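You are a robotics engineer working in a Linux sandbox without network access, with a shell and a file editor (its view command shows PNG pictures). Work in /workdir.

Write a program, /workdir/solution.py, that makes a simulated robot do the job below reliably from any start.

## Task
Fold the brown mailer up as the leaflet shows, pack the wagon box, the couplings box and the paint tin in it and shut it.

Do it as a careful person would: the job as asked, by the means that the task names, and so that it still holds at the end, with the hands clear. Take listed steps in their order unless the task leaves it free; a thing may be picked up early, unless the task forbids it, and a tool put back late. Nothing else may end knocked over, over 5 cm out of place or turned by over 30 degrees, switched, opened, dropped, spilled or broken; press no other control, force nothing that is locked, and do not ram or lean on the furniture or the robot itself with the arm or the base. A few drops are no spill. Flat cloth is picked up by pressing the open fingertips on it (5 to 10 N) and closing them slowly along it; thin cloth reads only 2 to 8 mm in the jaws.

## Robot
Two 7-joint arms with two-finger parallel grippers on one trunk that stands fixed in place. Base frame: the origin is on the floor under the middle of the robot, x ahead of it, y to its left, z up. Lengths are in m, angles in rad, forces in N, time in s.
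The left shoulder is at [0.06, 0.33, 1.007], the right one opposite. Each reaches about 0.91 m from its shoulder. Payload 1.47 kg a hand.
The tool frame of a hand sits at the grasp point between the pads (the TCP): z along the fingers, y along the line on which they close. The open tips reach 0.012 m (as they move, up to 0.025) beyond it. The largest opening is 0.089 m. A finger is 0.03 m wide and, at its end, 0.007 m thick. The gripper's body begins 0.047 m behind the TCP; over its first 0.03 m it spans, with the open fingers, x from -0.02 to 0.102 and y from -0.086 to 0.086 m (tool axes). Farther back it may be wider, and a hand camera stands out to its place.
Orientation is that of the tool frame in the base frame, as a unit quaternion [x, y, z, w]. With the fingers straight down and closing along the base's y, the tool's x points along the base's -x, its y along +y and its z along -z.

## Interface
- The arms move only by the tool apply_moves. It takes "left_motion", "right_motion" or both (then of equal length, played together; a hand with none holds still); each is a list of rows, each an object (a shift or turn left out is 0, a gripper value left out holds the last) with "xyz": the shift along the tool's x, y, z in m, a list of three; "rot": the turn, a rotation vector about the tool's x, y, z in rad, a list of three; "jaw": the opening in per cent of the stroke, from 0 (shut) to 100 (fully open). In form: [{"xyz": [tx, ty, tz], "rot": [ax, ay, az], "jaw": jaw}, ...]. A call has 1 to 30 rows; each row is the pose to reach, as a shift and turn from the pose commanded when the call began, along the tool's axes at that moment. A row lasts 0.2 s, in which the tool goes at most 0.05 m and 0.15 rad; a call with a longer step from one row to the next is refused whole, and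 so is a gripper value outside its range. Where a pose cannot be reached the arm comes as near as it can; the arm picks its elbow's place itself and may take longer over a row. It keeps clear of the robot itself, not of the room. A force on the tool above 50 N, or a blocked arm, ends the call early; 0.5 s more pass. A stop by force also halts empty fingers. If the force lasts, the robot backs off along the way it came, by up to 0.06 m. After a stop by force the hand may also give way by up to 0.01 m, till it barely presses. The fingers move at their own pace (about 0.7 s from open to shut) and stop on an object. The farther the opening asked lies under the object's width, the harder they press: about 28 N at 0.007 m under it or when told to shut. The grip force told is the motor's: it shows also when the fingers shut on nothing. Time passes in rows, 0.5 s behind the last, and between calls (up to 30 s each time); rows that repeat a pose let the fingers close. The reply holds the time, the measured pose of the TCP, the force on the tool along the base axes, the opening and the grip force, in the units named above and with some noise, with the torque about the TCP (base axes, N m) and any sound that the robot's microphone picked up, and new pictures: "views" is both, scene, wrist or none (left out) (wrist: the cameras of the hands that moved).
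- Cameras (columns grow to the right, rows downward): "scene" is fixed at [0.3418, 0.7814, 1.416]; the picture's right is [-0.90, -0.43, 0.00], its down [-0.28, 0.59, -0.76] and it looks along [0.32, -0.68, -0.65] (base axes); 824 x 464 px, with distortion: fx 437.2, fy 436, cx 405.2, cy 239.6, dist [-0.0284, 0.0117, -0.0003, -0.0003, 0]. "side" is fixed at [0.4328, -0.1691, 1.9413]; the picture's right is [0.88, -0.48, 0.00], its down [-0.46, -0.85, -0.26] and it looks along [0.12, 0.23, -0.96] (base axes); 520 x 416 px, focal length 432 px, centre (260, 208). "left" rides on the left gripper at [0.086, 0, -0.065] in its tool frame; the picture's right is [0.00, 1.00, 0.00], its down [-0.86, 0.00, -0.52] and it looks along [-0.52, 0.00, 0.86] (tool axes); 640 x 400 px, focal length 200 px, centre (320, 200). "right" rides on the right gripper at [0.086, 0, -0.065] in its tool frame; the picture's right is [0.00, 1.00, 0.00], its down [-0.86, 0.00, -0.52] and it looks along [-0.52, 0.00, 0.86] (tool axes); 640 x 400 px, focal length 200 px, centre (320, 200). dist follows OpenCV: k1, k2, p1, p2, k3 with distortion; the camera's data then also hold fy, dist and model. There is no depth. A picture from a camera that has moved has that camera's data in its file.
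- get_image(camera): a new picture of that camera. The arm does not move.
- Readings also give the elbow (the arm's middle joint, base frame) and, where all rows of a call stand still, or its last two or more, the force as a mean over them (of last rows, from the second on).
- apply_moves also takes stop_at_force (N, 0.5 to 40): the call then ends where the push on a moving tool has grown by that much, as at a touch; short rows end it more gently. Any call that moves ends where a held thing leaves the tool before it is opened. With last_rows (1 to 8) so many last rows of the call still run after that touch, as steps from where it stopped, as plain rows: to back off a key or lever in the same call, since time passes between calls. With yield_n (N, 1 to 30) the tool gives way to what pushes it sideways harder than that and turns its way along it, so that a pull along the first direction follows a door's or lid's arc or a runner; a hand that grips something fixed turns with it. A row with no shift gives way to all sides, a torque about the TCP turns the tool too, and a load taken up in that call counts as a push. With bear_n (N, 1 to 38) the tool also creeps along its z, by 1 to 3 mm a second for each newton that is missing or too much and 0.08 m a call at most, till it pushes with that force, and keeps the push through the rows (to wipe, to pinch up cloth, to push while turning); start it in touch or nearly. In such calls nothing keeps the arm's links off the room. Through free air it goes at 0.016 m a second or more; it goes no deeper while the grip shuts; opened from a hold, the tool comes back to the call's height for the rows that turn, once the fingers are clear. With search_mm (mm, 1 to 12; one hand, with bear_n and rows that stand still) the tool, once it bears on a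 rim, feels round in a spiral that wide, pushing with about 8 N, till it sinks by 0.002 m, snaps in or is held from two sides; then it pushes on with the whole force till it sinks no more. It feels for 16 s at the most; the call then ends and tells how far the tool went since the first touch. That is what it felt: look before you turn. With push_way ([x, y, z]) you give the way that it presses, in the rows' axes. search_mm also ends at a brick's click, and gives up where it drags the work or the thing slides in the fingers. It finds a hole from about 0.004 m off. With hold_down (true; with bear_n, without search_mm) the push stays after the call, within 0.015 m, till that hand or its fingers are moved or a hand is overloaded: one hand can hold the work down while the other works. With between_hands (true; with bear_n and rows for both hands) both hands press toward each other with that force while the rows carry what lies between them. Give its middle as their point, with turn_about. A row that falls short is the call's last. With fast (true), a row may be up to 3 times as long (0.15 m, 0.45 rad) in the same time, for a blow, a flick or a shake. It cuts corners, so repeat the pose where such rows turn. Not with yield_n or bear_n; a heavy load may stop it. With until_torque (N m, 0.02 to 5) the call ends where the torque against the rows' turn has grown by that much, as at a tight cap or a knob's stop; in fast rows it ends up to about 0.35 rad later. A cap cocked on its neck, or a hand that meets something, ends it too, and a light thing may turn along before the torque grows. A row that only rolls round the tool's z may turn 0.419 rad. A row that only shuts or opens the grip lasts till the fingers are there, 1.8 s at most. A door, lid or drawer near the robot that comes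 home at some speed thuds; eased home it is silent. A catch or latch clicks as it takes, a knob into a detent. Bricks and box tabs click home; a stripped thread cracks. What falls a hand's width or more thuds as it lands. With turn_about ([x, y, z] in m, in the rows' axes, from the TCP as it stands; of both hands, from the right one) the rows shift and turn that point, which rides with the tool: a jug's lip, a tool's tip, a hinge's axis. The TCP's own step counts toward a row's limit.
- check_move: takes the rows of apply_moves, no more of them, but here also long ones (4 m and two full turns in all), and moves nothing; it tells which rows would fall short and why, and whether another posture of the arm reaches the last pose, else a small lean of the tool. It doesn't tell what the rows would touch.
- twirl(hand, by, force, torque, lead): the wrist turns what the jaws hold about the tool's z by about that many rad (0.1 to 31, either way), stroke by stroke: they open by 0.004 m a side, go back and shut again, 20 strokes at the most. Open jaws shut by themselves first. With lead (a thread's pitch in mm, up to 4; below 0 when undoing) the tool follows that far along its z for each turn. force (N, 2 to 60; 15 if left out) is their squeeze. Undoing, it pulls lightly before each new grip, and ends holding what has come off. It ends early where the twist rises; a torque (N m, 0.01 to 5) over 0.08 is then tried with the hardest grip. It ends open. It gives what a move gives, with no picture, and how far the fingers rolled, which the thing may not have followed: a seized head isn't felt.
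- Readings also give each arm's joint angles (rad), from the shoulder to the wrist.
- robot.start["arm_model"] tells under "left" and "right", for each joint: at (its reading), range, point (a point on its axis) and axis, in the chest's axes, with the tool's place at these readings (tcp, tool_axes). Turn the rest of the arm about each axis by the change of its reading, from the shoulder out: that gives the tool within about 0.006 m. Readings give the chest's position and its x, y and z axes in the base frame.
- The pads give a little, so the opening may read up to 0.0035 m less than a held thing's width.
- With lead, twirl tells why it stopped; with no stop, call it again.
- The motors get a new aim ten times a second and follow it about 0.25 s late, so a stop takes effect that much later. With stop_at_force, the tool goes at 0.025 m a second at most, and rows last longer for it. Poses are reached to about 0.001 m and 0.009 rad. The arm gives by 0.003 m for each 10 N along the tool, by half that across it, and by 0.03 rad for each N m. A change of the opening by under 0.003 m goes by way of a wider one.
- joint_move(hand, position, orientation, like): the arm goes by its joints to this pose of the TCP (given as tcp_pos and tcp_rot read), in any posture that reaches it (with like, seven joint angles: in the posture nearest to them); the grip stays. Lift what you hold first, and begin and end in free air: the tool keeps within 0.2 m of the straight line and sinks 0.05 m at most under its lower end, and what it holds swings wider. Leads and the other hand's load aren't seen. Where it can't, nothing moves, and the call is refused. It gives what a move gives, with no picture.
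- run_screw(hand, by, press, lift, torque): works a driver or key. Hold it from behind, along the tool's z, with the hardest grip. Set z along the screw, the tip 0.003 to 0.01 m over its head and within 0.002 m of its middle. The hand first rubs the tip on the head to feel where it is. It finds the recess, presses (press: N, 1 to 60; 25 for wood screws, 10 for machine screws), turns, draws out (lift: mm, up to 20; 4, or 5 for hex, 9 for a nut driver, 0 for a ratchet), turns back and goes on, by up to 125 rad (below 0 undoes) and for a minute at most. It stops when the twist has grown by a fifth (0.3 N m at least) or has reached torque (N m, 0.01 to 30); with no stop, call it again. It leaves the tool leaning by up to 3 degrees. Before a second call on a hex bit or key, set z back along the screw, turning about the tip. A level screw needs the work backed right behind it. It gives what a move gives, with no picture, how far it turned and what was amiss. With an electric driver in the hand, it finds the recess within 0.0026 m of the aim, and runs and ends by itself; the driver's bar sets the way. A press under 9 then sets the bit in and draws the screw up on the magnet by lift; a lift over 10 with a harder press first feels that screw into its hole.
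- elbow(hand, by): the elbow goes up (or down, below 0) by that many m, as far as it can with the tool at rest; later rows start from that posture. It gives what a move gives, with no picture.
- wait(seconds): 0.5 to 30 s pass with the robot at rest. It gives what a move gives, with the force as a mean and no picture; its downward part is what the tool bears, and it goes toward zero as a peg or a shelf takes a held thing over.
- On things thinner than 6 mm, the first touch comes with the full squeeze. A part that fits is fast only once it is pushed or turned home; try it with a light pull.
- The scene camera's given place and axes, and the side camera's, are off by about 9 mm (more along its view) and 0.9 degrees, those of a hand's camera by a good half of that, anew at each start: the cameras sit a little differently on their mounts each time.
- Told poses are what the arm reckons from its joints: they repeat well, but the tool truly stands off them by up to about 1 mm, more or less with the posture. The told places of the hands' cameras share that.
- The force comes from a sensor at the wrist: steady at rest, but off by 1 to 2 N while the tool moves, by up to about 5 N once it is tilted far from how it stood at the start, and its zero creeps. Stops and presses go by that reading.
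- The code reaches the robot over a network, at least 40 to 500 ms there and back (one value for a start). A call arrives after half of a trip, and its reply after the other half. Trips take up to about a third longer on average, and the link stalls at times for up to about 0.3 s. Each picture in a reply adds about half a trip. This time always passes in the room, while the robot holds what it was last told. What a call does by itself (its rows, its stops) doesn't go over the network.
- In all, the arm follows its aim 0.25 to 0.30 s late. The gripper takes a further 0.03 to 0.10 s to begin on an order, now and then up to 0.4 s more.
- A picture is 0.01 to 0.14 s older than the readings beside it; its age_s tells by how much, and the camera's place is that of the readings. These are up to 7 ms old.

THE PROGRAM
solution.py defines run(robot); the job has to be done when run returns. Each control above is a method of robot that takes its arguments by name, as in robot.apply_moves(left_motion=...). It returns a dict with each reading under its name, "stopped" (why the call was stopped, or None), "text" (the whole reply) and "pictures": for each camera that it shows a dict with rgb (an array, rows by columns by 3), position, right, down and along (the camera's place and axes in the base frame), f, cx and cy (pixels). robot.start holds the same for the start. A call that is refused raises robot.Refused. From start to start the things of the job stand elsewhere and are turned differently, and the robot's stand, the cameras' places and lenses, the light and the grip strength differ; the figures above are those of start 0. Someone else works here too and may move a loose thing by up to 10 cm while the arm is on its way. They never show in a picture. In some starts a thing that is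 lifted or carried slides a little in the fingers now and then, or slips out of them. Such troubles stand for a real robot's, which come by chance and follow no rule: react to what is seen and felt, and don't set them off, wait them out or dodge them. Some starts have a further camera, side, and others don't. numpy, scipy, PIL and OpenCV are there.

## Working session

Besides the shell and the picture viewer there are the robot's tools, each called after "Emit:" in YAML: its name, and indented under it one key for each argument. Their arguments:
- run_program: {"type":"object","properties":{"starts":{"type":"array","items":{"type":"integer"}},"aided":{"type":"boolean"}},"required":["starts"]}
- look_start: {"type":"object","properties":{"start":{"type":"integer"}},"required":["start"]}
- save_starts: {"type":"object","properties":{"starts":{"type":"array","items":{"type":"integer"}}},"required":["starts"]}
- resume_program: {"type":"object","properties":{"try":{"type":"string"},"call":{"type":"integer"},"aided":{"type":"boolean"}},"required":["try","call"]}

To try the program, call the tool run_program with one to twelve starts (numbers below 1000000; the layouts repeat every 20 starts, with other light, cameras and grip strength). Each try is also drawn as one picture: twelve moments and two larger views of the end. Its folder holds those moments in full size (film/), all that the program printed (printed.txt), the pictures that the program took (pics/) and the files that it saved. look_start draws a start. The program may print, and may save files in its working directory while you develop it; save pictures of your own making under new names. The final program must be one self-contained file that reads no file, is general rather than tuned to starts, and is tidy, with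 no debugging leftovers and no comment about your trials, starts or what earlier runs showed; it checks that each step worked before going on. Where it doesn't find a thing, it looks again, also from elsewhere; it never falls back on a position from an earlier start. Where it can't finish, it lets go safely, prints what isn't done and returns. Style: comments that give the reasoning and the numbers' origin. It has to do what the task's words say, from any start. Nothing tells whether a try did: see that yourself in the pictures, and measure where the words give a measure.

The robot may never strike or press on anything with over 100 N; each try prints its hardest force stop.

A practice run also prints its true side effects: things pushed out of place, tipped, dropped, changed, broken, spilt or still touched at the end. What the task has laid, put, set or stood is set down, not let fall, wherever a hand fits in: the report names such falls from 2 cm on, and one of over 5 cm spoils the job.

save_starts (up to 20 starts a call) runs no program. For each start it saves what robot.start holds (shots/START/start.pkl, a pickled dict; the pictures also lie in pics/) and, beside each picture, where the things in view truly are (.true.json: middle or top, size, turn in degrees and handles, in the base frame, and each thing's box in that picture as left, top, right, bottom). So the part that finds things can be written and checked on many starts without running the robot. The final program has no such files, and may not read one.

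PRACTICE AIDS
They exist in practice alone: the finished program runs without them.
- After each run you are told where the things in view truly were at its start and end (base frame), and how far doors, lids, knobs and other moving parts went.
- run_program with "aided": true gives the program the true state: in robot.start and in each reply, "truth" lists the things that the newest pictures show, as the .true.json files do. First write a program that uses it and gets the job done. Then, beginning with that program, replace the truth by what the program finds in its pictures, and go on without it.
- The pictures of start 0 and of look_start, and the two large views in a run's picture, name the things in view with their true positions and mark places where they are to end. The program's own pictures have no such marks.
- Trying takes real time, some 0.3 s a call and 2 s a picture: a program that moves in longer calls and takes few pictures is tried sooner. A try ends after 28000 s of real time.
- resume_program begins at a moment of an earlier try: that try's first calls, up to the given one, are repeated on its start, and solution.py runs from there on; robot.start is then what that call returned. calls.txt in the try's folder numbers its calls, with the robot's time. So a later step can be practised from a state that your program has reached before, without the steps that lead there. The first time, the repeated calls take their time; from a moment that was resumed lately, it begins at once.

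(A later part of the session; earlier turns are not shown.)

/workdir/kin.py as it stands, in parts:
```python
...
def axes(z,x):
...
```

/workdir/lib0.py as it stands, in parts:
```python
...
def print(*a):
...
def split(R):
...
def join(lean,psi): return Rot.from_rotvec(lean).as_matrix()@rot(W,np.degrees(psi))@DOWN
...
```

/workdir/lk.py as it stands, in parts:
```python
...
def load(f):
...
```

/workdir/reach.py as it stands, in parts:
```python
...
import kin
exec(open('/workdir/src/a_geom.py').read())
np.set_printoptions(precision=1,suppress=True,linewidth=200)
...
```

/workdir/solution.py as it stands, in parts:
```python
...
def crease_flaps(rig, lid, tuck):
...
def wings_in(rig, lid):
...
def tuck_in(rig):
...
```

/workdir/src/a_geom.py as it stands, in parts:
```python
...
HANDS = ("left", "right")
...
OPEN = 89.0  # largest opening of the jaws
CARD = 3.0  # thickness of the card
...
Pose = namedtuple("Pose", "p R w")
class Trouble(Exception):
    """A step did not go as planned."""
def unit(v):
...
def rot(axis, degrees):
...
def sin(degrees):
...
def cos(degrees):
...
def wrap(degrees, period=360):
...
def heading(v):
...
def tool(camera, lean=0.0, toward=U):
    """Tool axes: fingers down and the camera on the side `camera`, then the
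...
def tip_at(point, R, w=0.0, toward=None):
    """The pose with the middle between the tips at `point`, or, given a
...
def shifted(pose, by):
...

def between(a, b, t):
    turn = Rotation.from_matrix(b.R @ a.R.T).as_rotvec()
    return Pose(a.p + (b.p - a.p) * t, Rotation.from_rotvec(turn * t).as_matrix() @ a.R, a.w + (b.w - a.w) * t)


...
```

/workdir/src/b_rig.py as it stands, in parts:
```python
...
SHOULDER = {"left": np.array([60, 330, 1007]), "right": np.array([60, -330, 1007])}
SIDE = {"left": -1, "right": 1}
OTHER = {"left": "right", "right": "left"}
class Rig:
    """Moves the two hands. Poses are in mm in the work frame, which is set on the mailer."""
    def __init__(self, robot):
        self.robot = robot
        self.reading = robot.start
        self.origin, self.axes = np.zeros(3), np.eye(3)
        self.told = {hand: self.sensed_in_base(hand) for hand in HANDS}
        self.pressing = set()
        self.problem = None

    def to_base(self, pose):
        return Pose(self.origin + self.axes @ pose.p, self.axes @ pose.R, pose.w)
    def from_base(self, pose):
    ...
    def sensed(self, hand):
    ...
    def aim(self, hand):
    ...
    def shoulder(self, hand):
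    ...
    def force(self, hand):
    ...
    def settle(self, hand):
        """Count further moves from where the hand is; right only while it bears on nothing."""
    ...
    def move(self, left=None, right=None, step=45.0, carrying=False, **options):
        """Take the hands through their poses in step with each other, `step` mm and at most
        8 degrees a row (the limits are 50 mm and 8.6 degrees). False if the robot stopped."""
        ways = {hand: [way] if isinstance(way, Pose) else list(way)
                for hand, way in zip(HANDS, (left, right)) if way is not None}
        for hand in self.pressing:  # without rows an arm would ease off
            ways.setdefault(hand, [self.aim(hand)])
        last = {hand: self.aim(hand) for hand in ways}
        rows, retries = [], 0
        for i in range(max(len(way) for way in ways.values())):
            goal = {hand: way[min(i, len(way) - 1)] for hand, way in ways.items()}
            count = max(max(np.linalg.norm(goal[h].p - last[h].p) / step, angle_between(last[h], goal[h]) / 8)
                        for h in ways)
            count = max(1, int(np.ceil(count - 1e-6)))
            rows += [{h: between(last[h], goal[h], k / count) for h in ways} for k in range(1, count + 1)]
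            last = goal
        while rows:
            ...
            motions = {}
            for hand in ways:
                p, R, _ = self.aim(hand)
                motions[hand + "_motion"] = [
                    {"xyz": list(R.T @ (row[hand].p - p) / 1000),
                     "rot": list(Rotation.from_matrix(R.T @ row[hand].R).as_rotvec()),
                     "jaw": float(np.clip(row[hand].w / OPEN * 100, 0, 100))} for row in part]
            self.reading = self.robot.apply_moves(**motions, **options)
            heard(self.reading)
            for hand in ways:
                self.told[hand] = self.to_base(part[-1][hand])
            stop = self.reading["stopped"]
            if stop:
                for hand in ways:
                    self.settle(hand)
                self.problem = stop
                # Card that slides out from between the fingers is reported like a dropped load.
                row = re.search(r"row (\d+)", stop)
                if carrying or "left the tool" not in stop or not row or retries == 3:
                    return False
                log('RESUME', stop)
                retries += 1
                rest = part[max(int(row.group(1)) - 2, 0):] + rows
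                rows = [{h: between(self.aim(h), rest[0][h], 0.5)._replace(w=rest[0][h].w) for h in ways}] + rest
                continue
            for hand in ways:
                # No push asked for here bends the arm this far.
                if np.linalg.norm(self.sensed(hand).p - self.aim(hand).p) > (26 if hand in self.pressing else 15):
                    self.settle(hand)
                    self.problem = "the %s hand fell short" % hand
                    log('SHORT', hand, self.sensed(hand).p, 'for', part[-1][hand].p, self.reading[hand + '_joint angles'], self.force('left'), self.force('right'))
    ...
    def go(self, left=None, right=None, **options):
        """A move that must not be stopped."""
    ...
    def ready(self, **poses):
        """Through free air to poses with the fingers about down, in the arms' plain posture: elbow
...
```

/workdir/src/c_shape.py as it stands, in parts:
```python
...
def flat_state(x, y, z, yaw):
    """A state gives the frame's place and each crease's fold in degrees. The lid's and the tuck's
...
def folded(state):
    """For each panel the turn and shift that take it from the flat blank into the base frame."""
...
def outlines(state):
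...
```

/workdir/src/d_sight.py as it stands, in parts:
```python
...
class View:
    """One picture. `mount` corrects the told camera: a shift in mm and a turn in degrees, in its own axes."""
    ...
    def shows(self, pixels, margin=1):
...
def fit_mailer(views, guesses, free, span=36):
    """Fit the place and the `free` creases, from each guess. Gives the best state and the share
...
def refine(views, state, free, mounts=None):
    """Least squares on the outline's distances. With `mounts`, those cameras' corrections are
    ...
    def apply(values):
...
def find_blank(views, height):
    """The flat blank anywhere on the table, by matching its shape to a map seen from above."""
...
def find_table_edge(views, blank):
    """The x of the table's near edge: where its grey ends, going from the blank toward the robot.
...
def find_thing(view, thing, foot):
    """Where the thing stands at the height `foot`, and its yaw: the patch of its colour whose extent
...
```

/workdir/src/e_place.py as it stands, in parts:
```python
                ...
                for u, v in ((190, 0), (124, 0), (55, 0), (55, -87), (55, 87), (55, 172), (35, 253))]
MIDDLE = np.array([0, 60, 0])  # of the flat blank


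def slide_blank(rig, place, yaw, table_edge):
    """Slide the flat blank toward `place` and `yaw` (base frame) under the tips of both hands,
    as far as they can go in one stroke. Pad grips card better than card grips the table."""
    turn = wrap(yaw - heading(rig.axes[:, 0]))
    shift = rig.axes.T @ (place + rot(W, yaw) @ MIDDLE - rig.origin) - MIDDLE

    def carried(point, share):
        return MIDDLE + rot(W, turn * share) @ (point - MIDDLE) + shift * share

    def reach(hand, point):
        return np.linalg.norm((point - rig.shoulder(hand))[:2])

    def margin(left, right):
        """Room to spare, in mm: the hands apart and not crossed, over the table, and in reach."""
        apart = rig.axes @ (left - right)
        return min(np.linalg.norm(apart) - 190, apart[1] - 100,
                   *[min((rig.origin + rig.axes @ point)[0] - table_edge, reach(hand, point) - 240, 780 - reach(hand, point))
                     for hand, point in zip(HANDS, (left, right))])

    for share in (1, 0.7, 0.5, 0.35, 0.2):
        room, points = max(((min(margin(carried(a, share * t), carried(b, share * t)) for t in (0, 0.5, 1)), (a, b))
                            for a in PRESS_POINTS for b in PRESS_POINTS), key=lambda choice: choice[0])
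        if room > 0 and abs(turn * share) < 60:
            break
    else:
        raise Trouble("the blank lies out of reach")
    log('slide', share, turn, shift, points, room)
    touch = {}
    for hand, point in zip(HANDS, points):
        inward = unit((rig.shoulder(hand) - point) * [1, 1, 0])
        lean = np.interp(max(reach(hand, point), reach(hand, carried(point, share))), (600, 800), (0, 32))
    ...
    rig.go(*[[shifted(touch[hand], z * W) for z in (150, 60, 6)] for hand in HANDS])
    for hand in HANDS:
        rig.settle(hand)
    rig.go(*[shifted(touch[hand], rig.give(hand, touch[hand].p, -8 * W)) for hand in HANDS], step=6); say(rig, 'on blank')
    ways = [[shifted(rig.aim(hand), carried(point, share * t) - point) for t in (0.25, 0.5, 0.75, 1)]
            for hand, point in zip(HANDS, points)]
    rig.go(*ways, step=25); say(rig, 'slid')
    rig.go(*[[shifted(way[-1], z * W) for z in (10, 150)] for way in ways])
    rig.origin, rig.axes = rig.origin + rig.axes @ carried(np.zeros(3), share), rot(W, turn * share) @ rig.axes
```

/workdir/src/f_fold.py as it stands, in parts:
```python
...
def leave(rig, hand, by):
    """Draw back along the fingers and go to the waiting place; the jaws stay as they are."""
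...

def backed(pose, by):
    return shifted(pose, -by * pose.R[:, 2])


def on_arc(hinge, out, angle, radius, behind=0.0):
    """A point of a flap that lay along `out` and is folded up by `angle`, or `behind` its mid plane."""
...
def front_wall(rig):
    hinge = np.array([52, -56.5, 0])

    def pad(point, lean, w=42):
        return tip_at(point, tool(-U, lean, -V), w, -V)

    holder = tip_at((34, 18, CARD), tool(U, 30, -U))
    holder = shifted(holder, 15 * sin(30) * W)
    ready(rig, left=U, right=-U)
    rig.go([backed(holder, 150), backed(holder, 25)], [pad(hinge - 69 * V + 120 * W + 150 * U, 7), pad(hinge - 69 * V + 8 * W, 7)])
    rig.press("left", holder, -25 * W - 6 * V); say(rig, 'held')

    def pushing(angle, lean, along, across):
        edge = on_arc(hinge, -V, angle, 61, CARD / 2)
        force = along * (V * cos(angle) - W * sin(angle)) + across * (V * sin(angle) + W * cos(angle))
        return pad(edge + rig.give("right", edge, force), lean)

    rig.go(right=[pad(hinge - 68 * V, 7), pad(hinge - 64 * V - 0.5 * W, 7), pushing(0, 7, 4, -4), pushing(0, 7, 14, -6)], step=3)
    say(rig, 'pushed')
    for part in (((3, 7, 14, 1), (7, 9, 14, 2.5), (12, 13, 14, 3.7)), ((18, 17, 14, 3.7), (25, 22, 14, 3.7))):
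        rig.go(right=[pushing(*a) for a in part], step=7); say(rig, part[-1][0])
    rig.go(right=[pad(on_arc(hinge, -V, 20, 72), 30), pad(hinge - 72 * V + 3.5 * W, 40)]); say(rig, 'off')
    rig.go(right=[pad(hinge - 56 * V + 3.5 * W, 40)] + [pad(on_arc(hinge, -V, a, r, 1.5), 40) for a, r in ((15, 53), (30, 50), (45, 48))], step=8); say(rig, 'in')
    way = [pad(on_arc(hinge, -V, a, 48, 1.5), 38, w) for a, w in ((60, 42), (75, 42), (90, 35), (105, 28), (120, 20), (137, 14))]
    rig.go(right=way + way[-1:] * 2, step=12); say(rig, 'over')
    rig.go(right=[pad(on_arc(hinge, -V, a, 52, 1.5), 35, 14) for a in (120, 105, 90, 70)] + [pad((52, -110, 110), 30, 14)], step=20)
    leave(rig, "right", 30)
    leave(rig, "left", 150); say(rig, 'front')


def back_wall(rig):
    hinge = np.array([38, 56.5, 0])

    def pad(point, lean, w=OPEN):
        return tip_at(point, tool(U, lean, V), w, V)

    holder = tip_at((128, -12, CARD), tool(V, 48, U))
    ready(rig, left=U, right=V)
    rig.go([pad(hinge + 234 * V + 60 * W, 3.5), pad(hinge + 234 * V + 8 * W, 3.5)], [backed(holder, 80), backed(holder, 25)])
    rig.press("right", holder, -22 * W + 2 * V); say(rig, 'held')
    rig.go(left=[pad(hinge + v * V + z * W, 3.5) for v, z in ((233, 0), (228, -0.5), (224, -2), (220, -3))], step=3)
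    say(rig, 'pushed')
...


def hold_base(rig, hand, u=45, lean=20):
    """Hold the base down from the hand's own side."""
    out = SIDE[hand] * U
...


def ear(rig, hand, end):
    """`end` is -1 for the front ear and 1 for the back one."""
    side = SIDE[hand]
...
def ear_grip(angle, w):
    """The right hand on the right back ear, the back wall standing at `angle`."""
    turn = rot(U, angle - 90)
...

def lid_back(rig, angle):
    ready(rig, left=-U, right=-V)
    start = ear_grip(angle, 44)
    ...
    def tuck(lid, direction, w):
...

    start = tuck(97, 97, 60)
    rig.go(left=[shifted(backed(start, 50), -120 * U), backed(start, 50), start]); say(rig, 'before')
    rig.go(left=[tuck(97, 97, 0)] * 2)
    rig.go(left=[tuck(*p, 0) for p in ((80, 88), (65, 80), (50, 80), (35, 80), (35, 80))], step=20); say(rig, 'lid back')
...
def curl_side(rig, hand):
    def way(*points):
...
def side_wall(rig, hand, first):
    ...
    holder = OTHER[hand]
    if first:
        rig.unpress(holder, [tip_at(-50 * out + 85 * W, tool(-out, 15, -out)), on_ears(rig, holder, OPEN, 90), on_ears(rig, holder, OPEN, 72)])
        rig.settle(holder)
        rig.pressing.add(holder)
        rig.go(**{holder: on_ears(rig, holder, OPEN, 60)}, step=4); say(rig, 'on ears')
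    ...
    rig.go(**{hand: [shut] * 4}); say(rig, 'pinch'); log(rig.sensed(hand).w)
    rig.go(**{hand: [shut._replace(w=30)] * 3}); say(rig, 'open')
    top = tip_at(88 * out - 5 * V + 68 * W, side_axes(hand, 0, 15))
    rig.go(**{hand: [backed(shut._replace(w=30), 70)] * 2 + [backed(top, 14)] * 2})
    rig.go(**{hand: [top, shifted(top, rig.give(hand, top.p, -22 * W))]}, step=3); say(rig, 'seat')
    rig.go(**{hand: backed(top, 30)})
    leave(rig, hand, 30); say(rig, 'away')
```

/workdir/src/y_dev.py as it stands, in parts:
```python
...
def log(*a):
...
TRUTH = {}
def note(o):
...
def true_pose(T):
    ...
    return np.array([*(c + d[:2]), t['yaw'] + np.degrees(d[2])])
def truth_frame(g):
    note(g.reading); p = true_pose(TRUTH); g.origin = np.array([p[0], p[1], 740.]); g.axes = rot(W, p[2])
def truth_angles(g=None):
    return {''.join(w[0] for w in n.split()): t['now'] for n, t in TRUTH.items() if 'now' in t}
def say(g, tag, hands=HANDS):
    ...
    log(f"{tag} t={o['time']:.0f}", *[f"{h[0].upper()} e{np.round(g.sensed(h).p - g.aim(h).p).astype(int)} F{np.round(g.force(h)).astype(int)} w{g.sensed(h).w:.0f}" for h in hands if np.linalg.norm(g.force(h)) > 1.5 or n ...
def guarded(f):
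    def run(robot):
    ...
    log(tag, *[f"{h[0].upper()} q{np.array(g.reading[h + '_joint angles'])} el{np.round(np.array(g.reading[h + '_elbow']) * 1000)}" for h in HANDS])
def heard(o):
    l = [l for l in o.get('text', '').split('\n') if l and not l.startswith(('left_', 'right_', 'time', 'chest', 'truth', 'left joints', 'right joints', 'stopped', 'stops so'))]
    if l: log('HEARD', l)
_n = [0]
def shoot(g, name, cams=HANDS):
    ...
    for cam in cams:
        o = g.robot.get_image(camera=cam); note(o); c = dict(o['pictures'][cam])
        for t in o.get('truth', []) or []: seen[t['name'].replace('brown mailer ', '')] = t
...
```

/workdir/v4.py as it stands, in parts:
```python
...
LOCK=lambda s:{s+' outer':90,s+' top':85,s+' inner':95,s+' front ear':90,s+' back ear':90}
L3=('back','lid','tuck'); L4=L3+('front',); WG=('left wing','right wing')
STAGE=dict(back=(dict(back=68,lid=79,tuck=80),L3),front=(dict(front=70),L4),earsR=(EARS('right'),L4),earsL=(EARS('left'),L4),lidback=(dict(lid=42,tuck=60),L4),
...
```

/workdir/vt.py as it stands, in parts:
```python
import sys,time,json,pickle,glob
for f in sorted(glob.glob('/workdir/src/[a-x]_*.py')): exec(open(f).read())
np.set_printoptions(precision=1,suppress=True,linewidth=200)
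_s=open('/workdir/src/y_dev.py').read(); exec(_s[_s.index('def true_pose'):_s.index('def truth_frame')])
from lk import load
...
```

```bash
cd /workdir && python3 - <<'EOF'
import re
# ---- rig
s=open('src/b_rig.py').read()
old=s[s.index("                # Card that slides out"):s.index("                rest = part[")]
new='''                # Card that slides out from between the fingers is reported like a dropped load, and
                # a finger that skids on card can jolt the force sensor. Neither is an obstacle,
                # unless the robot stops at the same place again.
                row = re.search(r"row (\\d+)", stop)
                if carrying or not row or not re.search("left the tool|passed its limit", stop):
                    return False
                to_go = len(part + rows) - int(row.group(1))
                log('RESUME', stop[:70], to_go)
                if len(stops) == 3 or "passed its limit" in stop and stops and stops[-1] - to_go < 2:
                    return False
                stops.append(to_go)
'''
s=s.replace(old,new).replace("rows, retries = [], 0","rows, stops = [], []")
s=s.replace("            heard(self.reading)\n","            heard(self.reading)\n            self.clicks += self.reading[\"text\"].count(\"click\")\n")
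s=s.replace("        self.problem = None\n","        self.problem = None\n        self.clicks = 0\n")
s+='''
    def retreat(self):
        """Let go of whatever the hands hold or press, and take them up out of the way."""
        self.pressing.clear()
        ways = {}
        for hand in HANDS:
            self.settle(hand)
            pose = self.sensed(hand)
            if pose.w > self.aim(hand).w + 1.5:
                pose = pose._replace(w=min(pose.w + 25, OPEN))
            back = backed(pose, 70 if pose.p[2] < 230 else 0)
            ways[hand] = [pose, pose, back, shifted(back, max(260 - back.p[2], 0) * W)]
        self.move(**ways)
'''
open('src/b_rig.py','w').write(s)

# ---- geom
s=open('src/a_geom.py').read()
s=s.replace('''def between(a''','''def backed(pose, by):
    return shifted(pose, -by * pose.R[:, 2])


def between(a''')
open('src/a_geom.py','w').write(s)

# ---- fold
s=open('src/f_fold.py').read()
s=s.replace('''def backed(pose, by):
    return shifted(pose, -by * pose.R[:, 2])


''','')
old=s[s.index('    rig.go(right=[pad(hinge - 68 * V, 7)'):s.index('    rig.go(right=[pad(on_arc(hinge, -V, 20, 72), 30)')]
new='''    zero, push = rig.force("right"), 14.0
    rig.go(right=[pad(hinge - 68 * V, 7), pad(hinge - 64 * V - 0.5 * W, 7), pushing(0, 7, 4, -4), pushing(0, 7, push, -6)], step=3)
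    say(rig, 'pushed')
    for part in (((3, 7, 1),), ((7, 9, 2.5), (12, 13, 3.7)), ((18, 17, 3.7), (25, 22, 3.7))):
        push += np.clip(14 + (rig.force("right") - zero) @ V, -3, 5)
        rig.go(right=[pushing(angle, lean, push, across) for angle, lean, across in part], step=7); say(rig, (part[-1][0], round(push)))
'''
s=s.replace(old,new)
s=s.replace("holder = tip_at((128, -12, CARD), tool(V, 48, U))","holder = tip_at((128, 8, CARD), tool(V, 48, U))")
s=s.replace('''def lid_back(rig, angle):
''','''def lid_back(rig, state):
    angle = state["back"]
''')
s=s.replace('''    start = tuck(97, 97, 60)
''','''    start = tuck(state["lid"] + 86 - angle, state["tuck"] + 86 - angle, 60)
''').replace('''rig.go(left=[tuck(97, 97, 0)] * 2)''','''rig.go(left=[start._replace(w=0)] * 2)''')
s=s.replace('''    rig.go(**{hand: [shut._replace(w=30)] * 3}); say(rig, 'open')
''','''    if first:
        leave(rig, holder, 60); say(rig, 'unheld')
    rig.go(**{hand: [shut._replace(w=30)] * 3}); say(rig, 'open')
''')
s=s.replace('''    rig.go(**{hand: backed(top, 30)})
    leave(rig, hand, 30); say(rig, 'away')
''','''    rig.go(**{hand: [top, backed(top, 30)]}, step=10)
    leave(rig, hand, 30); say(rig, 'away')
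    if not first:
        leave(rig, holder, 100)
''')
s=s.replace('''def hold_base(rig''','''def drag(rig, state, x, y):
    """Take the mailer by its raised tuck and draw it to `x`, `y`, square to the robot."""
    R, t = folded(dict(state, x=0, y=0, z=0, yaw=0))[list(PANELS).index("tuck")]
    grip = tip_at(R @ [-10, 252, CARD / 2] + t, tool(-U, 90 - state["tuck"], V), 60)
    shift = rig.axes.T @ ([x, y, state["z"]] - rig.origin)
    turn = wrap(SQUARE - state["yaw"])
    ready(rig, left=-U, right=V)
    rig.go(left=[shifted(backed(grip, 50), -120 * U), backed(grip, 50), grip])
    rig.go(left=[grip._replace(w=0)] * 2); say(rig, 'drag grip'); log(rig.sensed('left').w)
    # The right hand keeps its distance.
    rig.go(*[[Pose(rot(W, turn * t) @ pose.p + shift * t, rot(W, turn * t) @ pose.R, pose.w) for t in (0.25, 0.5, 0.75, 1)]
             for pose in (rig.aim("left"), rig.aim("right"))], step=25)
    rig.origin, rig.axes = rig.origin + rig.axes @ shift, rot(W, SQUARE)
    rig.go(left=[rig.aim("left")._replace(w=60)] * 2); say(rig, 'dragged')
    leave(rig, "left", 50)


def hold_base(rig''')
s=s.replace('def hold_base(rig, hand, u=45, lean=20):','def hold_base(rig, hand, u=30, lean=15):')
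s=s.rstrip()+'\n'
open('src/f_fold.py','w').write(s)

# ---- place
s=open('src/e_place.py').read()
s=s.replace('''MIDDLE = np.array([0, 60, 0])  # of the flat blank
''','''MIDDLE = np.array([0, 60, 0])  # of the flat blank
SQUARE = -90  # the mailer's yaw with its front wall toward the robot
''')
s=s.replace('def slide_blank(rig, place, yaw, table_edge):','def slide_blank(rig, x, y, table_edge):')
s=s.replace('''toward `place` and `yaw` (base frame) under the tips of both hands,
    as far as they can go in one stroke. Pad grips card better than card grips the table."""
    turn = wrap(yaw - heading(rig.axes[:, 0]))
    shift = rig.axes.T @ (place + rot(W, yaw) @ MIDDLE - rig.origin) - MIDDLE
''','''toward `x`, `y`, square to the robot, under the tips of both hands, as
    far as they can go in one stroke. Pad grips card only a little better than card grips the
    table, so the blank lags, most in turning, and the hands go farther."""
    turn = 1.5 * wrap(SQUARE - heading(rig.axes[:, 0]))
    shift = 1.15 * (rig.axes.T @ ([x, y, rig.origin[2]] + rot(W, SQUARE) @ MIDDLE - rig.origin) - MIDDLE)
''')
s=s.replace("for share in (1, 0.7, 0.5, 0.35, 0.2):","for share in (1, 0.7, 0.5, 0.35, 0.25, 0.15):").replace("abs(turn * share) < 60","abs(turn * share) < 80")
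s=s.replace('''    rig.origin, rig.axes = rig.origin + rig.axes @ carried(np.zeros(3), share), rot(W, turn * share) @ rig.axes
''','''

def feel_table(rig):
    """The table's height as the arms reckon it, from a light press of both hands on the blank."""
    touch = {hand: tip_at((SIDE[hand] * 124, 0, CARD), tool(V)) for hand in HANDS}
    rig.ready(**{hand: shifted(touch[hand], 150 * W) for hand in HANDS})
    rig.go(*[[shifted(touch[hand], z * W) for z in (150, 60, 10)] for hand in HANDS])
    rig.go(*[shifted(touch[hand], -5 * W) for hand in HANDS], step=5); say(rig, 'touch')
    heights = [rig.sensed(hand).p[2] - touch[hand].p[2] for hand in HANDS]; log('heights', heights, rig.origin[2])
    rig.go(*[shifted(touch[hand], 150 * W) for hand in HANDS])
    return rig.origin[2] + np.mean(heights)
''')
open('src/e_place.py','w').write(s)
EOF
cat > src/g_pack.py <<'EOF'


BOARD = 6.0  # thickness of the board that the goods stand on
# Where each thing goes in the tray, and the side of the hand's camera there. The jaws close across
# that side, so the fingers find 20 mm or more beside each thing.
PACKING = {WAGON: ((-22, -16), -U), COUPLINGS: ((-22, 29), -V), TIN: ((50, 4), -U)}


def grip_width(thing):
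    return thing.size[0 if thing is COUPLINGS else 1]


def grip_on(rig, thing, place, yaw, others):
    """The right hand's pose round a thing at `place` and `yaw` (base frame), and its lean. The tips
    reach 13 mm down the thing's sides."""
    out = unit((place - SHOULDER["right"]) * [1, 1, 0])
    if thing is TIN:  # any way round: keep the fingers off the nearest other thing
        camera = min((other - place for other in others), key=np.linalg.norm) * [1, 1, 0] if others else out
        camera = camera if np.linalg.norm(camera) < 90 else out
    else:
        camera = rot(W, yaw + (90 if thing is COUPLINGS else 0)) @ U
    camera = rig.axes.T @ unit(camera) * (1 if camera @ out >= 0 else -1)
    # Upright, the hand reaches 700 mm from the shoulder.
    lean = np.interp(np.linalg.norm((place - SHOULDER["right"])[:2]), (680, 780), (0, 22))
    tips = rig.axes.T @ (place - rig.origin) + (thing.size[2] - 13) * W
    return tip_at(tips, tool(camera, lean, -camera), grip_width(thing)), lean


def pack(rig, thing, pick, lean):
    """Carry a thing from the pose `pick` into the tray and set it down."""
    width = pick.w
    spot, camera = PACKING[thing]
    wide = pick._replace(w=min(width + 28, OPEN))
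    rig.go(right=[shifted(wide, z * W) for z in (110, 70, 25)])
    rig.go(right=wide, step=8, stop_at_force=8, carrying=True); say(rig, 'at')
    shut = pick._replace(w=width - 8)
    rig.go(right=[shut] * 2); say(rig, 'grip'); log(rig.sensed('right').w, rig.force('right'))
    if not -5 < rig.sensed("right").w - width < 4:
        raise Trouble("the %s is not in the jaws" % thing.name)
    place = tip_at((*spot, CARD + thing.size[2] - 13), tool(camera, lean, -camera), width)._replace(w=shut.w)
    lifted, over = shifted(shut, 85 * W), shifted(place, 90 * W)
    # The wrist rolls the way that keeps its camera from passing the shoulder, where its joint ends.
    out = heading(pick.p - rig.shoulder("right"))
    first, last = (wrap(heading(pose.R[:, 0]) - out) for pose in (lifted, over))
    half = Pose(over.p * [0, 0, 1] + [170, -16, 0], rot(W, (last - first) / 2) @ lifted.R, shut.w)
    rig.go(right=[lifted, half, over, shifted(place, 16 * W)], carrying=True); say(rig, 'over'); log(rig.sensed('right').w)
    rig.move(right=shifted(place, -8 * W), stop_at_force=3, step=4, carrying=True); say(rig, 'down'); log(rig.sensed('right').p - place.p)
    let_go = rig.aim("right")._replace(w=width + 8)
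    rig.go(right=[let_go] * 2 + [shifted(let_go, 100 * W), shifted(let_go, 130 * W + 60 * U)]); say(rig, 'packed')
EOF
cat > src/i_job.py <<'EOF'


# ---------------------------------------------------------------------------------------------
# The job: each step is followed by a look, and done again if the look doesn't bear it out.

TABLE = 740.0  # a desk's usual height: a first guess, which the pictures and a touch correct
WALLS_AND_LID = ("back", "lid", "tuck", "front")


def viewpoint(hand, camera):
    """The hand's camera 360 mm from the mailer and 30 degrees to its own side, where the folded
    walls stand out against the table. The mailer shows 12 degrees off the fingers' line, clear of them."""
    R = tool(camera, 30, SIDE[hand] * U)
    return Pose(np.array([0, 30, 60]) - R @ (360 * np.array([-sin(12), 0, cos(12)]) + [86, 0, -65]), R, 0)


class Job:
    def __init__(self, robot):
        self.robot, self.rig = robot, Rig(robot)
        self.mounts = {hand: np.zeros(6) for hand in HANDS}
        self.state = flat_state(450, 180, TABLE, SQUARE)
        self.table_edge = None
        self.goods = {}
        self.work_place = None

    def view(self, hand):
        picture = self.robot.get_image(camera=hand)["pictures"][hand]; keep(self, hand)
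        return View(hand, picture, self.state["z"], self.mounts[hand])

    def views(self, left, right):
        """A picture from each side of the mailer, with the cameras on these sides of the hands."""
        rig = self.rig
        rig.origin = np.array([np.clip(self.state["x"], 400, 500), np.clip(self.state["y"], 100, 250), self.state["z"]])
        rig.axes = rot(W, SQUARE)
        rig.ready(left=viewpoint("left", left), right=viewpoint("right", right))
        return [self.view(hand) for hand in HANDS]

    def adopt(self, state):
        self.state = state
        self.rig.origin, self.rig.axes = np.array([state["x"], state["y"], state["z"]]), rot(W, state["yaw"]); report(self)

    def look_for_blank(self, sides=((V, V),)):
        """Find the flat blank wherever it lies, from more places until it shows."""
        views = []
        for x, y in ((self.state["x"], self.state["y"]), (500, 250), (400, 100)):
            self.state.update(x=x, y=y)
            for left, right in sides:
                views += self.views(left, right)
            state, score = find_blank(views, self.state["z"])
            state, share = refine(views, state, PLACE); log('blank', score, share)
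            if score > 0.6:
                self.adopt(state)
                return views
            sides = ((V, -V), (-V, V))
        raise Trouble("the flat mailer is not to be seen")

    def calibrate(self, views, free):
        """The blank's known outline shows how the hands' cameras really sit on their mounts."""
        for _ in range(2):
            self.state, share = refine(views, self.state, free, self.mounts)
        self.adopt(self.state); log('calibrated', share, self.mounts)

    def look(self, free=WALLS_AND_LID, sides=(V, V), *outcomes):
        """Find the mailer again. Each outcome gives the creases that a step may have changed. If
        none fits, look from the other sides too, farther round and with all creases free."""
        guesses = [dict(self.state, **outcome) for outcome in outcomes] + [self.state]
        views = self.views(*sides)
        state, share = fit_mailer(views, guesses, free); log('share', share)
        if share < 0.7:
            views += self.views(-sides[0], -sides[1])
            state, share = fit_mailer(views, guesses, free, span=120); log('share', share)
        if share < 0.7:
            state, share = fit_mailer(views, [state], list(PANELS)[1:]); log('share', share)
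        if share < 0.5:
            raise Trouble("the mailer is not to be seen")
        self.adopt(state)

    def attempt(self, act, done, *looking):
        """Act and look until `done`. A step that breaks off may still have done its work."""
        for _ in range(4):
            try:
                act()
            except Trouble as trouble:
                print("Broke off:", trouble); broke(trouble)
                self.rig.retreat()
            self.look(*looking)
            if done(self.state):
                return
        raise Trouble("four attempts failed")

    def look_for_goods(self, things):
        """Look over the table on the right, from more places until these things have shown."""
        rig, missing = self.rig, list(things)
        for x, y in ((520, -160), (400, -230), (600, -60), (600, -300), (380, -30)):
            rig.ready(right=rig.from_base(tip_at((x, y, self.state["z"] + 300), tool(V), 60)))
            view = self.view("right")
            for thing in missing[:]:
                found = find_thing(view, thing, self.state["z"] + BOARD); log(thing.name, found)
                if found:
                    self.goods[thing] = found
                    missing.remove(thing)
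            if not missing:
                return
        raise Trouble("the %s is not to be seen" % missing[0].name)

    def clear_of_goods(self, x, y, room):
        """`y`, or farther left if goods stand less than `room` to the right of a mailer at `x`."""
        return max([y] + [place[1] + room for place, _ in self.goods.values() if place[0] < x + 140])

    def is_at(self, x, y, distance, turn):
        return np.hypot(self.state["x"] - x, self.state["y"] - y) < distance and abs(wrap(self.state["yaw"] - SQUARE)) < turn

    def bring_to_work_place(self):
        """The folding moves need the mailer where both arms reach all round it."""
        for _ in range(3):
            if self.is_at(*self.work_place, 30, 9):
                return
            drag(self.rig, self.state, *self.work_place)
            self.state.update(x=self.work_place[0], y=self.work_place[1], yaw=SQUARE)
            self.look()

    def lay_out(self):
        rig = self.rig
        start = [View(name, picture, TABLE) for name, picture in self.robot.start["pictures"].items()]
        self.state = find_blank(start, TABLE)[0]
        views = self.look_for_blank(((V, -V), (-V, V)))
        self.calibrate(views, PLACE + ("z",))
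        self.table_edge = find_table_edge(views, self.state)
        self.look_for_goods(PACKING)
        # The leaflet stands behind the blank, so the blank goes no more than 20 mm farther back than
        # it lies; at 440 the left hand just reaches behind it. The right hand needs 320 mm of room.
        x = min(np.vstack(outlines(self.state))[:, 0].max() + 20 - 283, 440)
        y = self.clear_of_goods(x, np.interp(x, (340, 440), (160, 220)), 310); log('edge', self.table_edge, 'flat at', x, y)
        for _ in range(14):
            if self.is_at(x, y, 30, 10) and self.state["x"] < x + 12:
                break
            try:
                slide_blank(rig, x, y, self.table_edge + 15)
            except Trouble as trouble:
                print("Broke off:", trouble); broke(trouble)
                rig.retreat()
            self.look_for_blank()
        self.state["z"] = feel_table(rig)
        self.adopt(self.state)
        views = [self.view(hand) for hand in HANDS]
        rig.ready(**{hand: tip_at((SIDE[hand] * 130, 30, 170), tool(SIDE[hand] * U)) for hand in HANDS})
        views += [self.view(hand) for hand in HANDS]
        views += self.look_for_blank(((-V, V), (V, -V)))
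        self.calibrate(views, PLACE)
        x = max(440, self.table_edge + 62)
        self.work_place = x, self.clear_of_goods(x, 220, 320); log('work at', self.work_place)

    def raise_back_wall(self):
        self.attempt(lambda: back_wall(self.rig), lambda state: state["back"] > 55,
                     WALLS_AND_LID[:3], (V, V), dict(back=68, lid=79, tuck=80))

    def raise_front_wall(self):
        def act():
            self.bring_to_work_place()
            front_wall(self.rig)

        self.attempt(act, lambda state: state["front"] > 55, WALLS_AND_LID, (V, -V), dict(front=70))

    def fold_ears(self, hand):
        rig, holder = self.rig, OTHER[hand]
        ears = {hand + " back ear": 1, hand + " front ear": -1}
        chain = (hand + " outer", hand + " top") if hand == "left" else ()

        def act():
            self.bring_to_work_place()
            ready(rig, **{hand: V, holder: SIDE[holder] * U})
            hold_base(rig, holder, *((45, 20) if hand == "right" else ()))
            for name, end in ears.items():
                if self.state[name] < 60:
                    ear(rig, hand, end)
            # Once the walls stand upright, the ears' lower edges would pin a flat side wall down.
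            if chain:
                curl_side(rig, hand)
            leave(rig, hand, 10)
            leave(rig, holder, 100)

        self.attempt(act, lambda state: min(state[name] for name in ears) > 60, WALLS_AND_LID + tuple(ears) + chain,
                     (-V, V) if chain else (V, V), dict.fromkeys(ears, 80), dict(dict.fromkeys(ears, 80), **dict.fromkeys(chain, 22)))

    def bend_lid_back(self):
        def act():
            self.bring_to_work_place()
            lid_back(self.rig, self.state)

        self.attempt(act, lambda state: state["lid"] < state["back"] - 12, WALLS_AND_LID, (V, -V), dict(lid=42, tuck=60))

    def lock_side(self, hand):
        rig, holder = self.rig, OTHER[hand]
        outer, top, inner = (hand + part for part in (" outer", " top", " inner"))
        locked = {outer: 90, top: 85, inner: 95, hand + " front ear": 90, hand + " back ear": 90,
                  "back": 86, "front": 88, "lid": 62, "tuck": 80}

        def act():
            self.bring_to_work_place()
            ready(rig, **{hand: -SIDE[hand] * V, holder: SIDE[holder] * U})
            hold_base(rig, holder)
            if self.state[outer] + self.state[top] / 2 < 12:
                curl_side(rig, hand)
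            side_wall(rig, hand, hand == "right"); log('clicks', rig.clicks)

        self.attempt(act, lambda state: state[outer] > 82 and state[top] + state[inner] > 150,
                     WALLS_AND_LID + (outer, top), (-V, V), locked, {outer: 60, top: 60, inner: 50})

    def in_tray(self):
        """The goods that stand in the tray, seen from straight above it."""
        rig = self.rig
        rig.ready(right=tip_at((86, -10, 170), tool(-U), 60))
        view = self.view("right")
        found = {thing: find_thing(view, thing, self.state["z"] + CARD) for thing in PACKING}; log('tray', [(t.name, f and (rig.axes.T @ (f[0] - rig.origin), f[1])) for t, f in found.items()])
        return {thing: at for thing, at in found.items() if at and (abs(rig.axes.T @ (at[0] - rig.origin)) < (80, 50, 9)).all()}

    def pack_goods(self):
        rig = self.rig
        # Nearer the right arm, which has to reach across the box to shut it.
        x = max(430, self.table_edge + 75)
        self.work_place = x, self.clear_of_goods(x, 130, 215)
        self.bring_to_work_place()
        ready(rig, left=-V)
        for thing in PACKING:
            for _ in range(4):
                try:
                    for _ in range(4):
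                        others = [at[0] for other, at in self.goods.items() if other is not thing]
                        pick, lean = grip_on(rig, thing, *self.goods[thing], others)
                        rig.ready(right=shifted(pick, 110 * W))
                        rig.go(right=shifted(pick._replace(w=min(pick.w + 28, OPEN)), 110 * W))
                        found = find_thing(self.view("right"), thing, self.state["z"] + BOARD); log('hover', found, self.goods[thing])
                        if not found:
                            self.look_for_goods([thing])
                            continue
                        moved = np.linalg.norm(found[0] - self.goods[thing][0])
                        self.goods[thing] = found
                        if moved < 20:
                            break
                    pack(rig, thing, *grip_on(rig, thing, *self.goods[thing], others))
                except Trouble as trouble:
                    print("Broke off:", trouble); broke(trouble)
                    rig.retreat()
                if thing in self.in_tray():
                    del self.goods[thing]
                    break
                self.look_for_goods([thing])
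            else:
                raise Trouble("the %s could not be put in" % thing.name)
        self.look(WALLS_AND_LID[:3], (-V, V))

    def crease_lid_flaps(self):
        wings = ("left wing", "right wing")
        self.attempt(lambda: crease_flaps(self.rig, self.state["lid"], self.state["tuck"]),
                     lambda state: min(state[name] for name in wings) > 30 and state["tuck"] - state["lid"] > 30,
                     WALLS_AND_LID[:3] + wings, (V, -V), dict(dict.fromkeys(wings, 55), lid=85, tuck=136))

    def put_wings_in(self):
        wings = ("left wing", "right wing")
        self.attempt(lambda: wings_in(self.rig, self.state["lid"]),
                     lambda state: state["lid"] > 120 and min(state[name] for name in wings) > 75,
                     WALLS_AND_LID[:3] + wings, (-V, V), dict(dict.fromkeys(wings, 88), lid=138, tuck=185))

    def shut_lid(self):
        self.attempt(lambda: tuck_in(self.rig), lambda state: state["lid"] > 172,
                     WALLS_AND_LID[:3], (-V, V), dict(lid=180, tuck=267))


def run(robot):
    job = Job(robot)
    steps = [("lay the blank out", job.lay_out),
             ("raise the back wall", job.raise_back_wall),
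             ("raise the front wall", job.raise_front_wall),
             ("fold the right ears in", lambda: job.fold_ears("right")),
             ("fold the left ears in", lambda: job.fold_ears("left")),
             ("bend the lid back", job.bend_lid_back),
             ("lock the right side wall", lambda: job.lock_side("right")),
             ("lock the left side wall", lambda: job.lock_side("left")),
             ("pack the goods", job.pack_goods),
             ("crease the lid's flaps", job.crease_lid_flaps),
             ("put the wings in", job.put_wings_in),
             ("shut the lid", job.shut_lid)]
    steps = begin(job, steps)
    for i, (name, step) in enumerate(steps):
        try:
            mark(job, name)
            step()
        except (Trouble, robot.Refused) as trouble:
            broke(trouble)
            job.rig.retreat()
            print("Stopped: %s. Not done: %s." % (trouble, "; ".join(name for name, _ in steps[i:])))
            return
    print("The mailer is folded, packed and shut.")
EOF
python3 - <<'EOF'
s=open('/workdir/src/y_dev.py').read()
s=s[:s.index('def guarded')]+s[s.index('def heard'):s.index('_n = [0]')]
s=s.replace("""def truth_frame(g):
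    note(g.reading); p = true_pose(TRUTH); g.origin = np.array([p[0], p[1], 740.]); g.axes = rot(W, p[2])
""","def truth_frame(g): pass\n")
s+='''_n = [0]; _calls = [0]; _seen = {}; _shots = []
class Counted:
    def __init__(s, r): s._r = r; s.start = r.start; s.Refused = r.Refused; s.last = r.start
    def __getattr__(s, k):
        def f(**kw):
            _calls[0] += 1; s.last = getattr(s._r, k)(**kw); return s.last
        return f
def keep(job, cam):
    o = job.robot.last; note(o); c = dict(o['pictures'][cam]); T = {t['name'].replace('brown mailer ', ''): t for t in o.get('truth', []) or []}
    _seen.update(T); c['png'] = cv2.imencode('.png', c.pop('rgb'))[1]
    pickle.dump(dict(pictures={cam: c}, truth=T, state=dict(job.state), mounts=dict(job.mounts)), open(f'view_{_n[0]:03d}_{cam}.pkl', 'wb')); _n[0] += 1
def short(n): return ''.join(w[0] for w in n.split()) if ' ' in n else n
def report(job):
    s = job.state; e = ''
    if 'brown mailer' in _seen: e = np.array([s['x'], s['y'], s['yaw']]) - true_pose(_seen)
    log(f"LOOK v{_n[0]} t={job.rig.reading['time']:.0f} ({s['x']:.0f},{s['y']:.0f},{s['z']:.1f},{s['yaw']:.0f}) err{e}", *[f'{short(n)}={s[n]:.0f}' for n in PANELS if abs(s[n]) > 2.5]); _seen.clear()
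def broke(e):
    import traceback; log('TROUBLE', e, [l.name + ':' + str(l.lineno) for l in traceback.extract_tb(e.__traceback__)][1:])
def mark(job, name):
    log(f"STEP {name} call={_calls[0]} t={job.rig.reading['time']:.0f}")
    pickle.dump({k: ({t.name: v for t, v in job.goods.items()} if k == 'goods' else getattr(job, k)) for k in ('mounts', 'state', 'table_edge', 'goods', 'work_place')} | dict(call=_calls[0], w={h: job.rig.told[h].w for h in HANDS}), open(f"job_{name.replace(' ', '_')}.pkl", 'wb'))
def begin(job, steps):
    job.robot = job.rig.robot = Counted(job.robot)
    if RESUME:
        name, blob = RESUME; d = pickle.loads(blob); _calls[0] = d.pop('call')
        for h, w in d.pop('w').items(): job.rig.told[h] = job.rig.told[h]._replace(w=w)
        d['goods'] = {t: d['goods'][t.name] for t in PACKING if t.name in d['goods']}
        job.__dict__.update(d); job.adopt(job.state)
        steps = steps[[n for n, _ in steps].index(name):]
    return steps[:[n for n, _ in steps].index(UNTIL) + 1] if UNTIL else steps
'''
open('/workdir/src/y_dev.py','w').write(s)
EOF
cat > mk <<'EOF'
#!/usr/bin/env python3
# mk [until=step] [from=run_startN:step]  -> dev build ;  mk final -> stripped build
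import sys,glob,re,pickle,py_compile,time,os
os.chdir('/workdir'); a=dict((x.split('=')+[''])[:2] for x in sys.argv[1:])
s=''.join(open(f).read() for f in sorted(glob.glob('src/[a-x]_*.py')))
if 'final' in a:
    D='(say|log|heard|keep|report|broke|mark|DEBUG)'
    out=[]
    for l in s.split('\n'):
        if re.match(r'\s*'+D+r'[(.\[ ]',l) or 'steps = begin(' in l: continue
        out.append(re.sub(r'; '+D+r'\(.*','',l))
    s=re.sub(r'\n{4,}','\n\n\n','\n'.join(out)).rstrip()+'\n'
else:
    res=None
    if 'from' in a:
        run,step=a['from'].split(':'); f=glob.glob(f'runs/{run}/job_*{step}*.pkl'); assert len(f)==1,f
        blob=open(f[0],'rb').read(); res=(f[0].split('job_')[1][:-4].replace('_',' '),blob); print('resume',run,'call',pickle.loads(blob)['call'])
    s+=open('src/y_dev.py').read()+f"RESUME = {res!r}\nUNTIL = {a.get('until')!r}\n"
open('solution.py','w').write(s); py_compile.compile('solution.py',doraise=True); print('built',len(s.split('\n')),'lines',time.strftime('%T'))
EOF
./mk; python3 -m pyflakes solution.py 2>&1 | head; cat runs/056_start7/calls.txt | head -12
```

```text
built 1416 lines 18:13:41
python3.13: No module named pyflakes
1 4.0 s joint_move
2 7.9 s joint_move
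3 10.0 s apply_moves
4 11.3 s apply_moves
5 13.7 s apply_moves
6 15.8 s apply_moves
7 16.2 s get_image
8 16.9 s get_image
9 17.5 s get_image
10 19.0 s apply_moves
11 21.0 s apply_moves
12 22.3 s apply_moves
```

```bash
cd /workdir && cat > smoke.py <<'EOF'
import os,pickle,numpy as np,copy,sys
from scipy.spatial.transform import Rotation as Ro
src=open('/workdir/solution.py').read(); sys.path.insert(0,'/workdir'); from lk import load
os.makedirs('/tmp/smoke',exist_ok=True); os.chdir('/tmp/smoke')
class Fake:
    class Refused(Exception): pass
    def __init__(s):
        s.start=pickle.load(open('/workdir/shots/7/start.pkl','rb')); s.r=dict(s.start,stopped=None,text=''); s.L=load('/workdir/runs/056_start7/look_02_cal.pkl'); s.G=load('/workdir/runs/056_start7/look_07_goods.pkl')
    def apply_moves(s,left_motion=None,right_motion=None,**k):
        s.r=dict(s.r)
        for h,m in(('left',left_motion),('right',right_motion)):
            if m:
                assert len(m)<=30; p=np.zeros(3); q=Ro.identity()
                for r in m:
                    assert np.linalg.norm(np.array(r['xyz'])-p)<=.05 and (q.inv()*Ro.from_rotvec(r['rot'])).magnitude()<=.15; p=np.array(r['xyz']); q=Ro.from_rotvec(r['rot'])
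                R=Ro.from_quat(s.r[h+'_tcp_rot']); s.r[h+'_tcp_pos']=list(np.array(s.r[h+'_tcp_pos'])+R.apply(p)); s.r[h+'_tcp_rot']=list((R*q).as_quat()); s.r[h+'_gripper_width']=(m[-1]['jaw']*.89+6)/1000
        s.r['time']+=.2*len(left_motion or right_motion)+.8
        return s.r
    def joint_move(s,hand,position,orientation,like):
        s.r=dict(s.r); s.r[hand+'_tcp_pos']=position; s.r[hand+'_tcp_rot']=orientation; s.r[hand+'_joint angles']=like; s.r['time']+=3; return s.r
    def get_image(s,camera): return dict(s.r,pictures=(s.G if s.goods else s.L)['pictures'])
    goods=False
exec(src)
F=Fake()
_g=Job.look_for_goods
def lg(self,t): F.goods=True; _g(self,t); F.goods=False
Job.look_for_goods=lg
_l=Job.look
def lk(self,free=(),sides=(V,V),*o):
    if not hasattr(self,'once'): self.once=1; _l(self,free,sides,*o)
    self.views(*sides); self.adopt(dict(self.state,**(o[0] if o else {})))
Job.look=lk
_p=Job.pack_goods
def pg(self):
    global find_thing
    F.goods=True; self.in_tray(); Job.in_tray=lambda s:PACKING; _p(self)
Job.pack_goods=pg
run(F); print(F.r['time'])
EOF
python3 smoke.py; grep -E "STEP|TROUB|edge|work" /tmp/smoke/log.txt | cut -c1-200
```

```text
STEP lay the blank out call=0 t=0
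edge 261.8603529011443 flat at 440 220.0
work at (440, 220)
STEP raise the back wall call=28 t=41
STEP raise the front wall call=48 t=82
STEP fold the right ears in call=67 t=119
STEP fold the left ears in call=84 t=158
STEP bend the lid back call=106 t=210
STEP lock the right side wall call=123 t=245
STEP lock the left side wall call=154 t=304
STEP pack the goods call=181 t=361Traceback (most recent call last):
  File "/workdir/smoke.py", line 38, in <module>
    run(F); print(F.r['time'])
    ~~~^^^
  File "<string>", line 1344, in run
  File "/workdir/smoke.py", line 36, in pg
    F.goods=True; self.in_tray(); Job.in_tray=lambda s:PACKING; _p(self)
                                                                ~~^^^^^^
  File "<string>", line 1279, in pack_goods
  File "<string>", line 1177, in bring_to_work_place
  File "/workdir/smoke.py", line 31, in lk
    self.views(*sides); self.adopt(dict(self.state,**(o[0] if o else {})))
    ~~~~~~~~~~^^^^^^^^
  File "<string>", line 1093, in views
  File "<string>", line 1084, in view
KeyError: 'left'
```

```bash
cd /workdir && sed -i "s/pictures=(s.G if s.goods else s.L)\['pictures'\]/pictures=(s.G if s.goods and camera=='right' else s.L)['pictures']/" smoke.py && python3 smoke.py; grep -E "STEP|TROUB|edge|work" /tmp/smoke/log.txt | cut -c1-200 | tail -5
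```

```text
The mailer is folded, packed and shut.
575.5999999999998
STEP pack the goods call=181 t=361
STEP crease the lid's flaps call=225 t=441
STEP put the wings in call=258 t=513
STEP shut the lid call=271 t=542
edge t=556 |   | 
```

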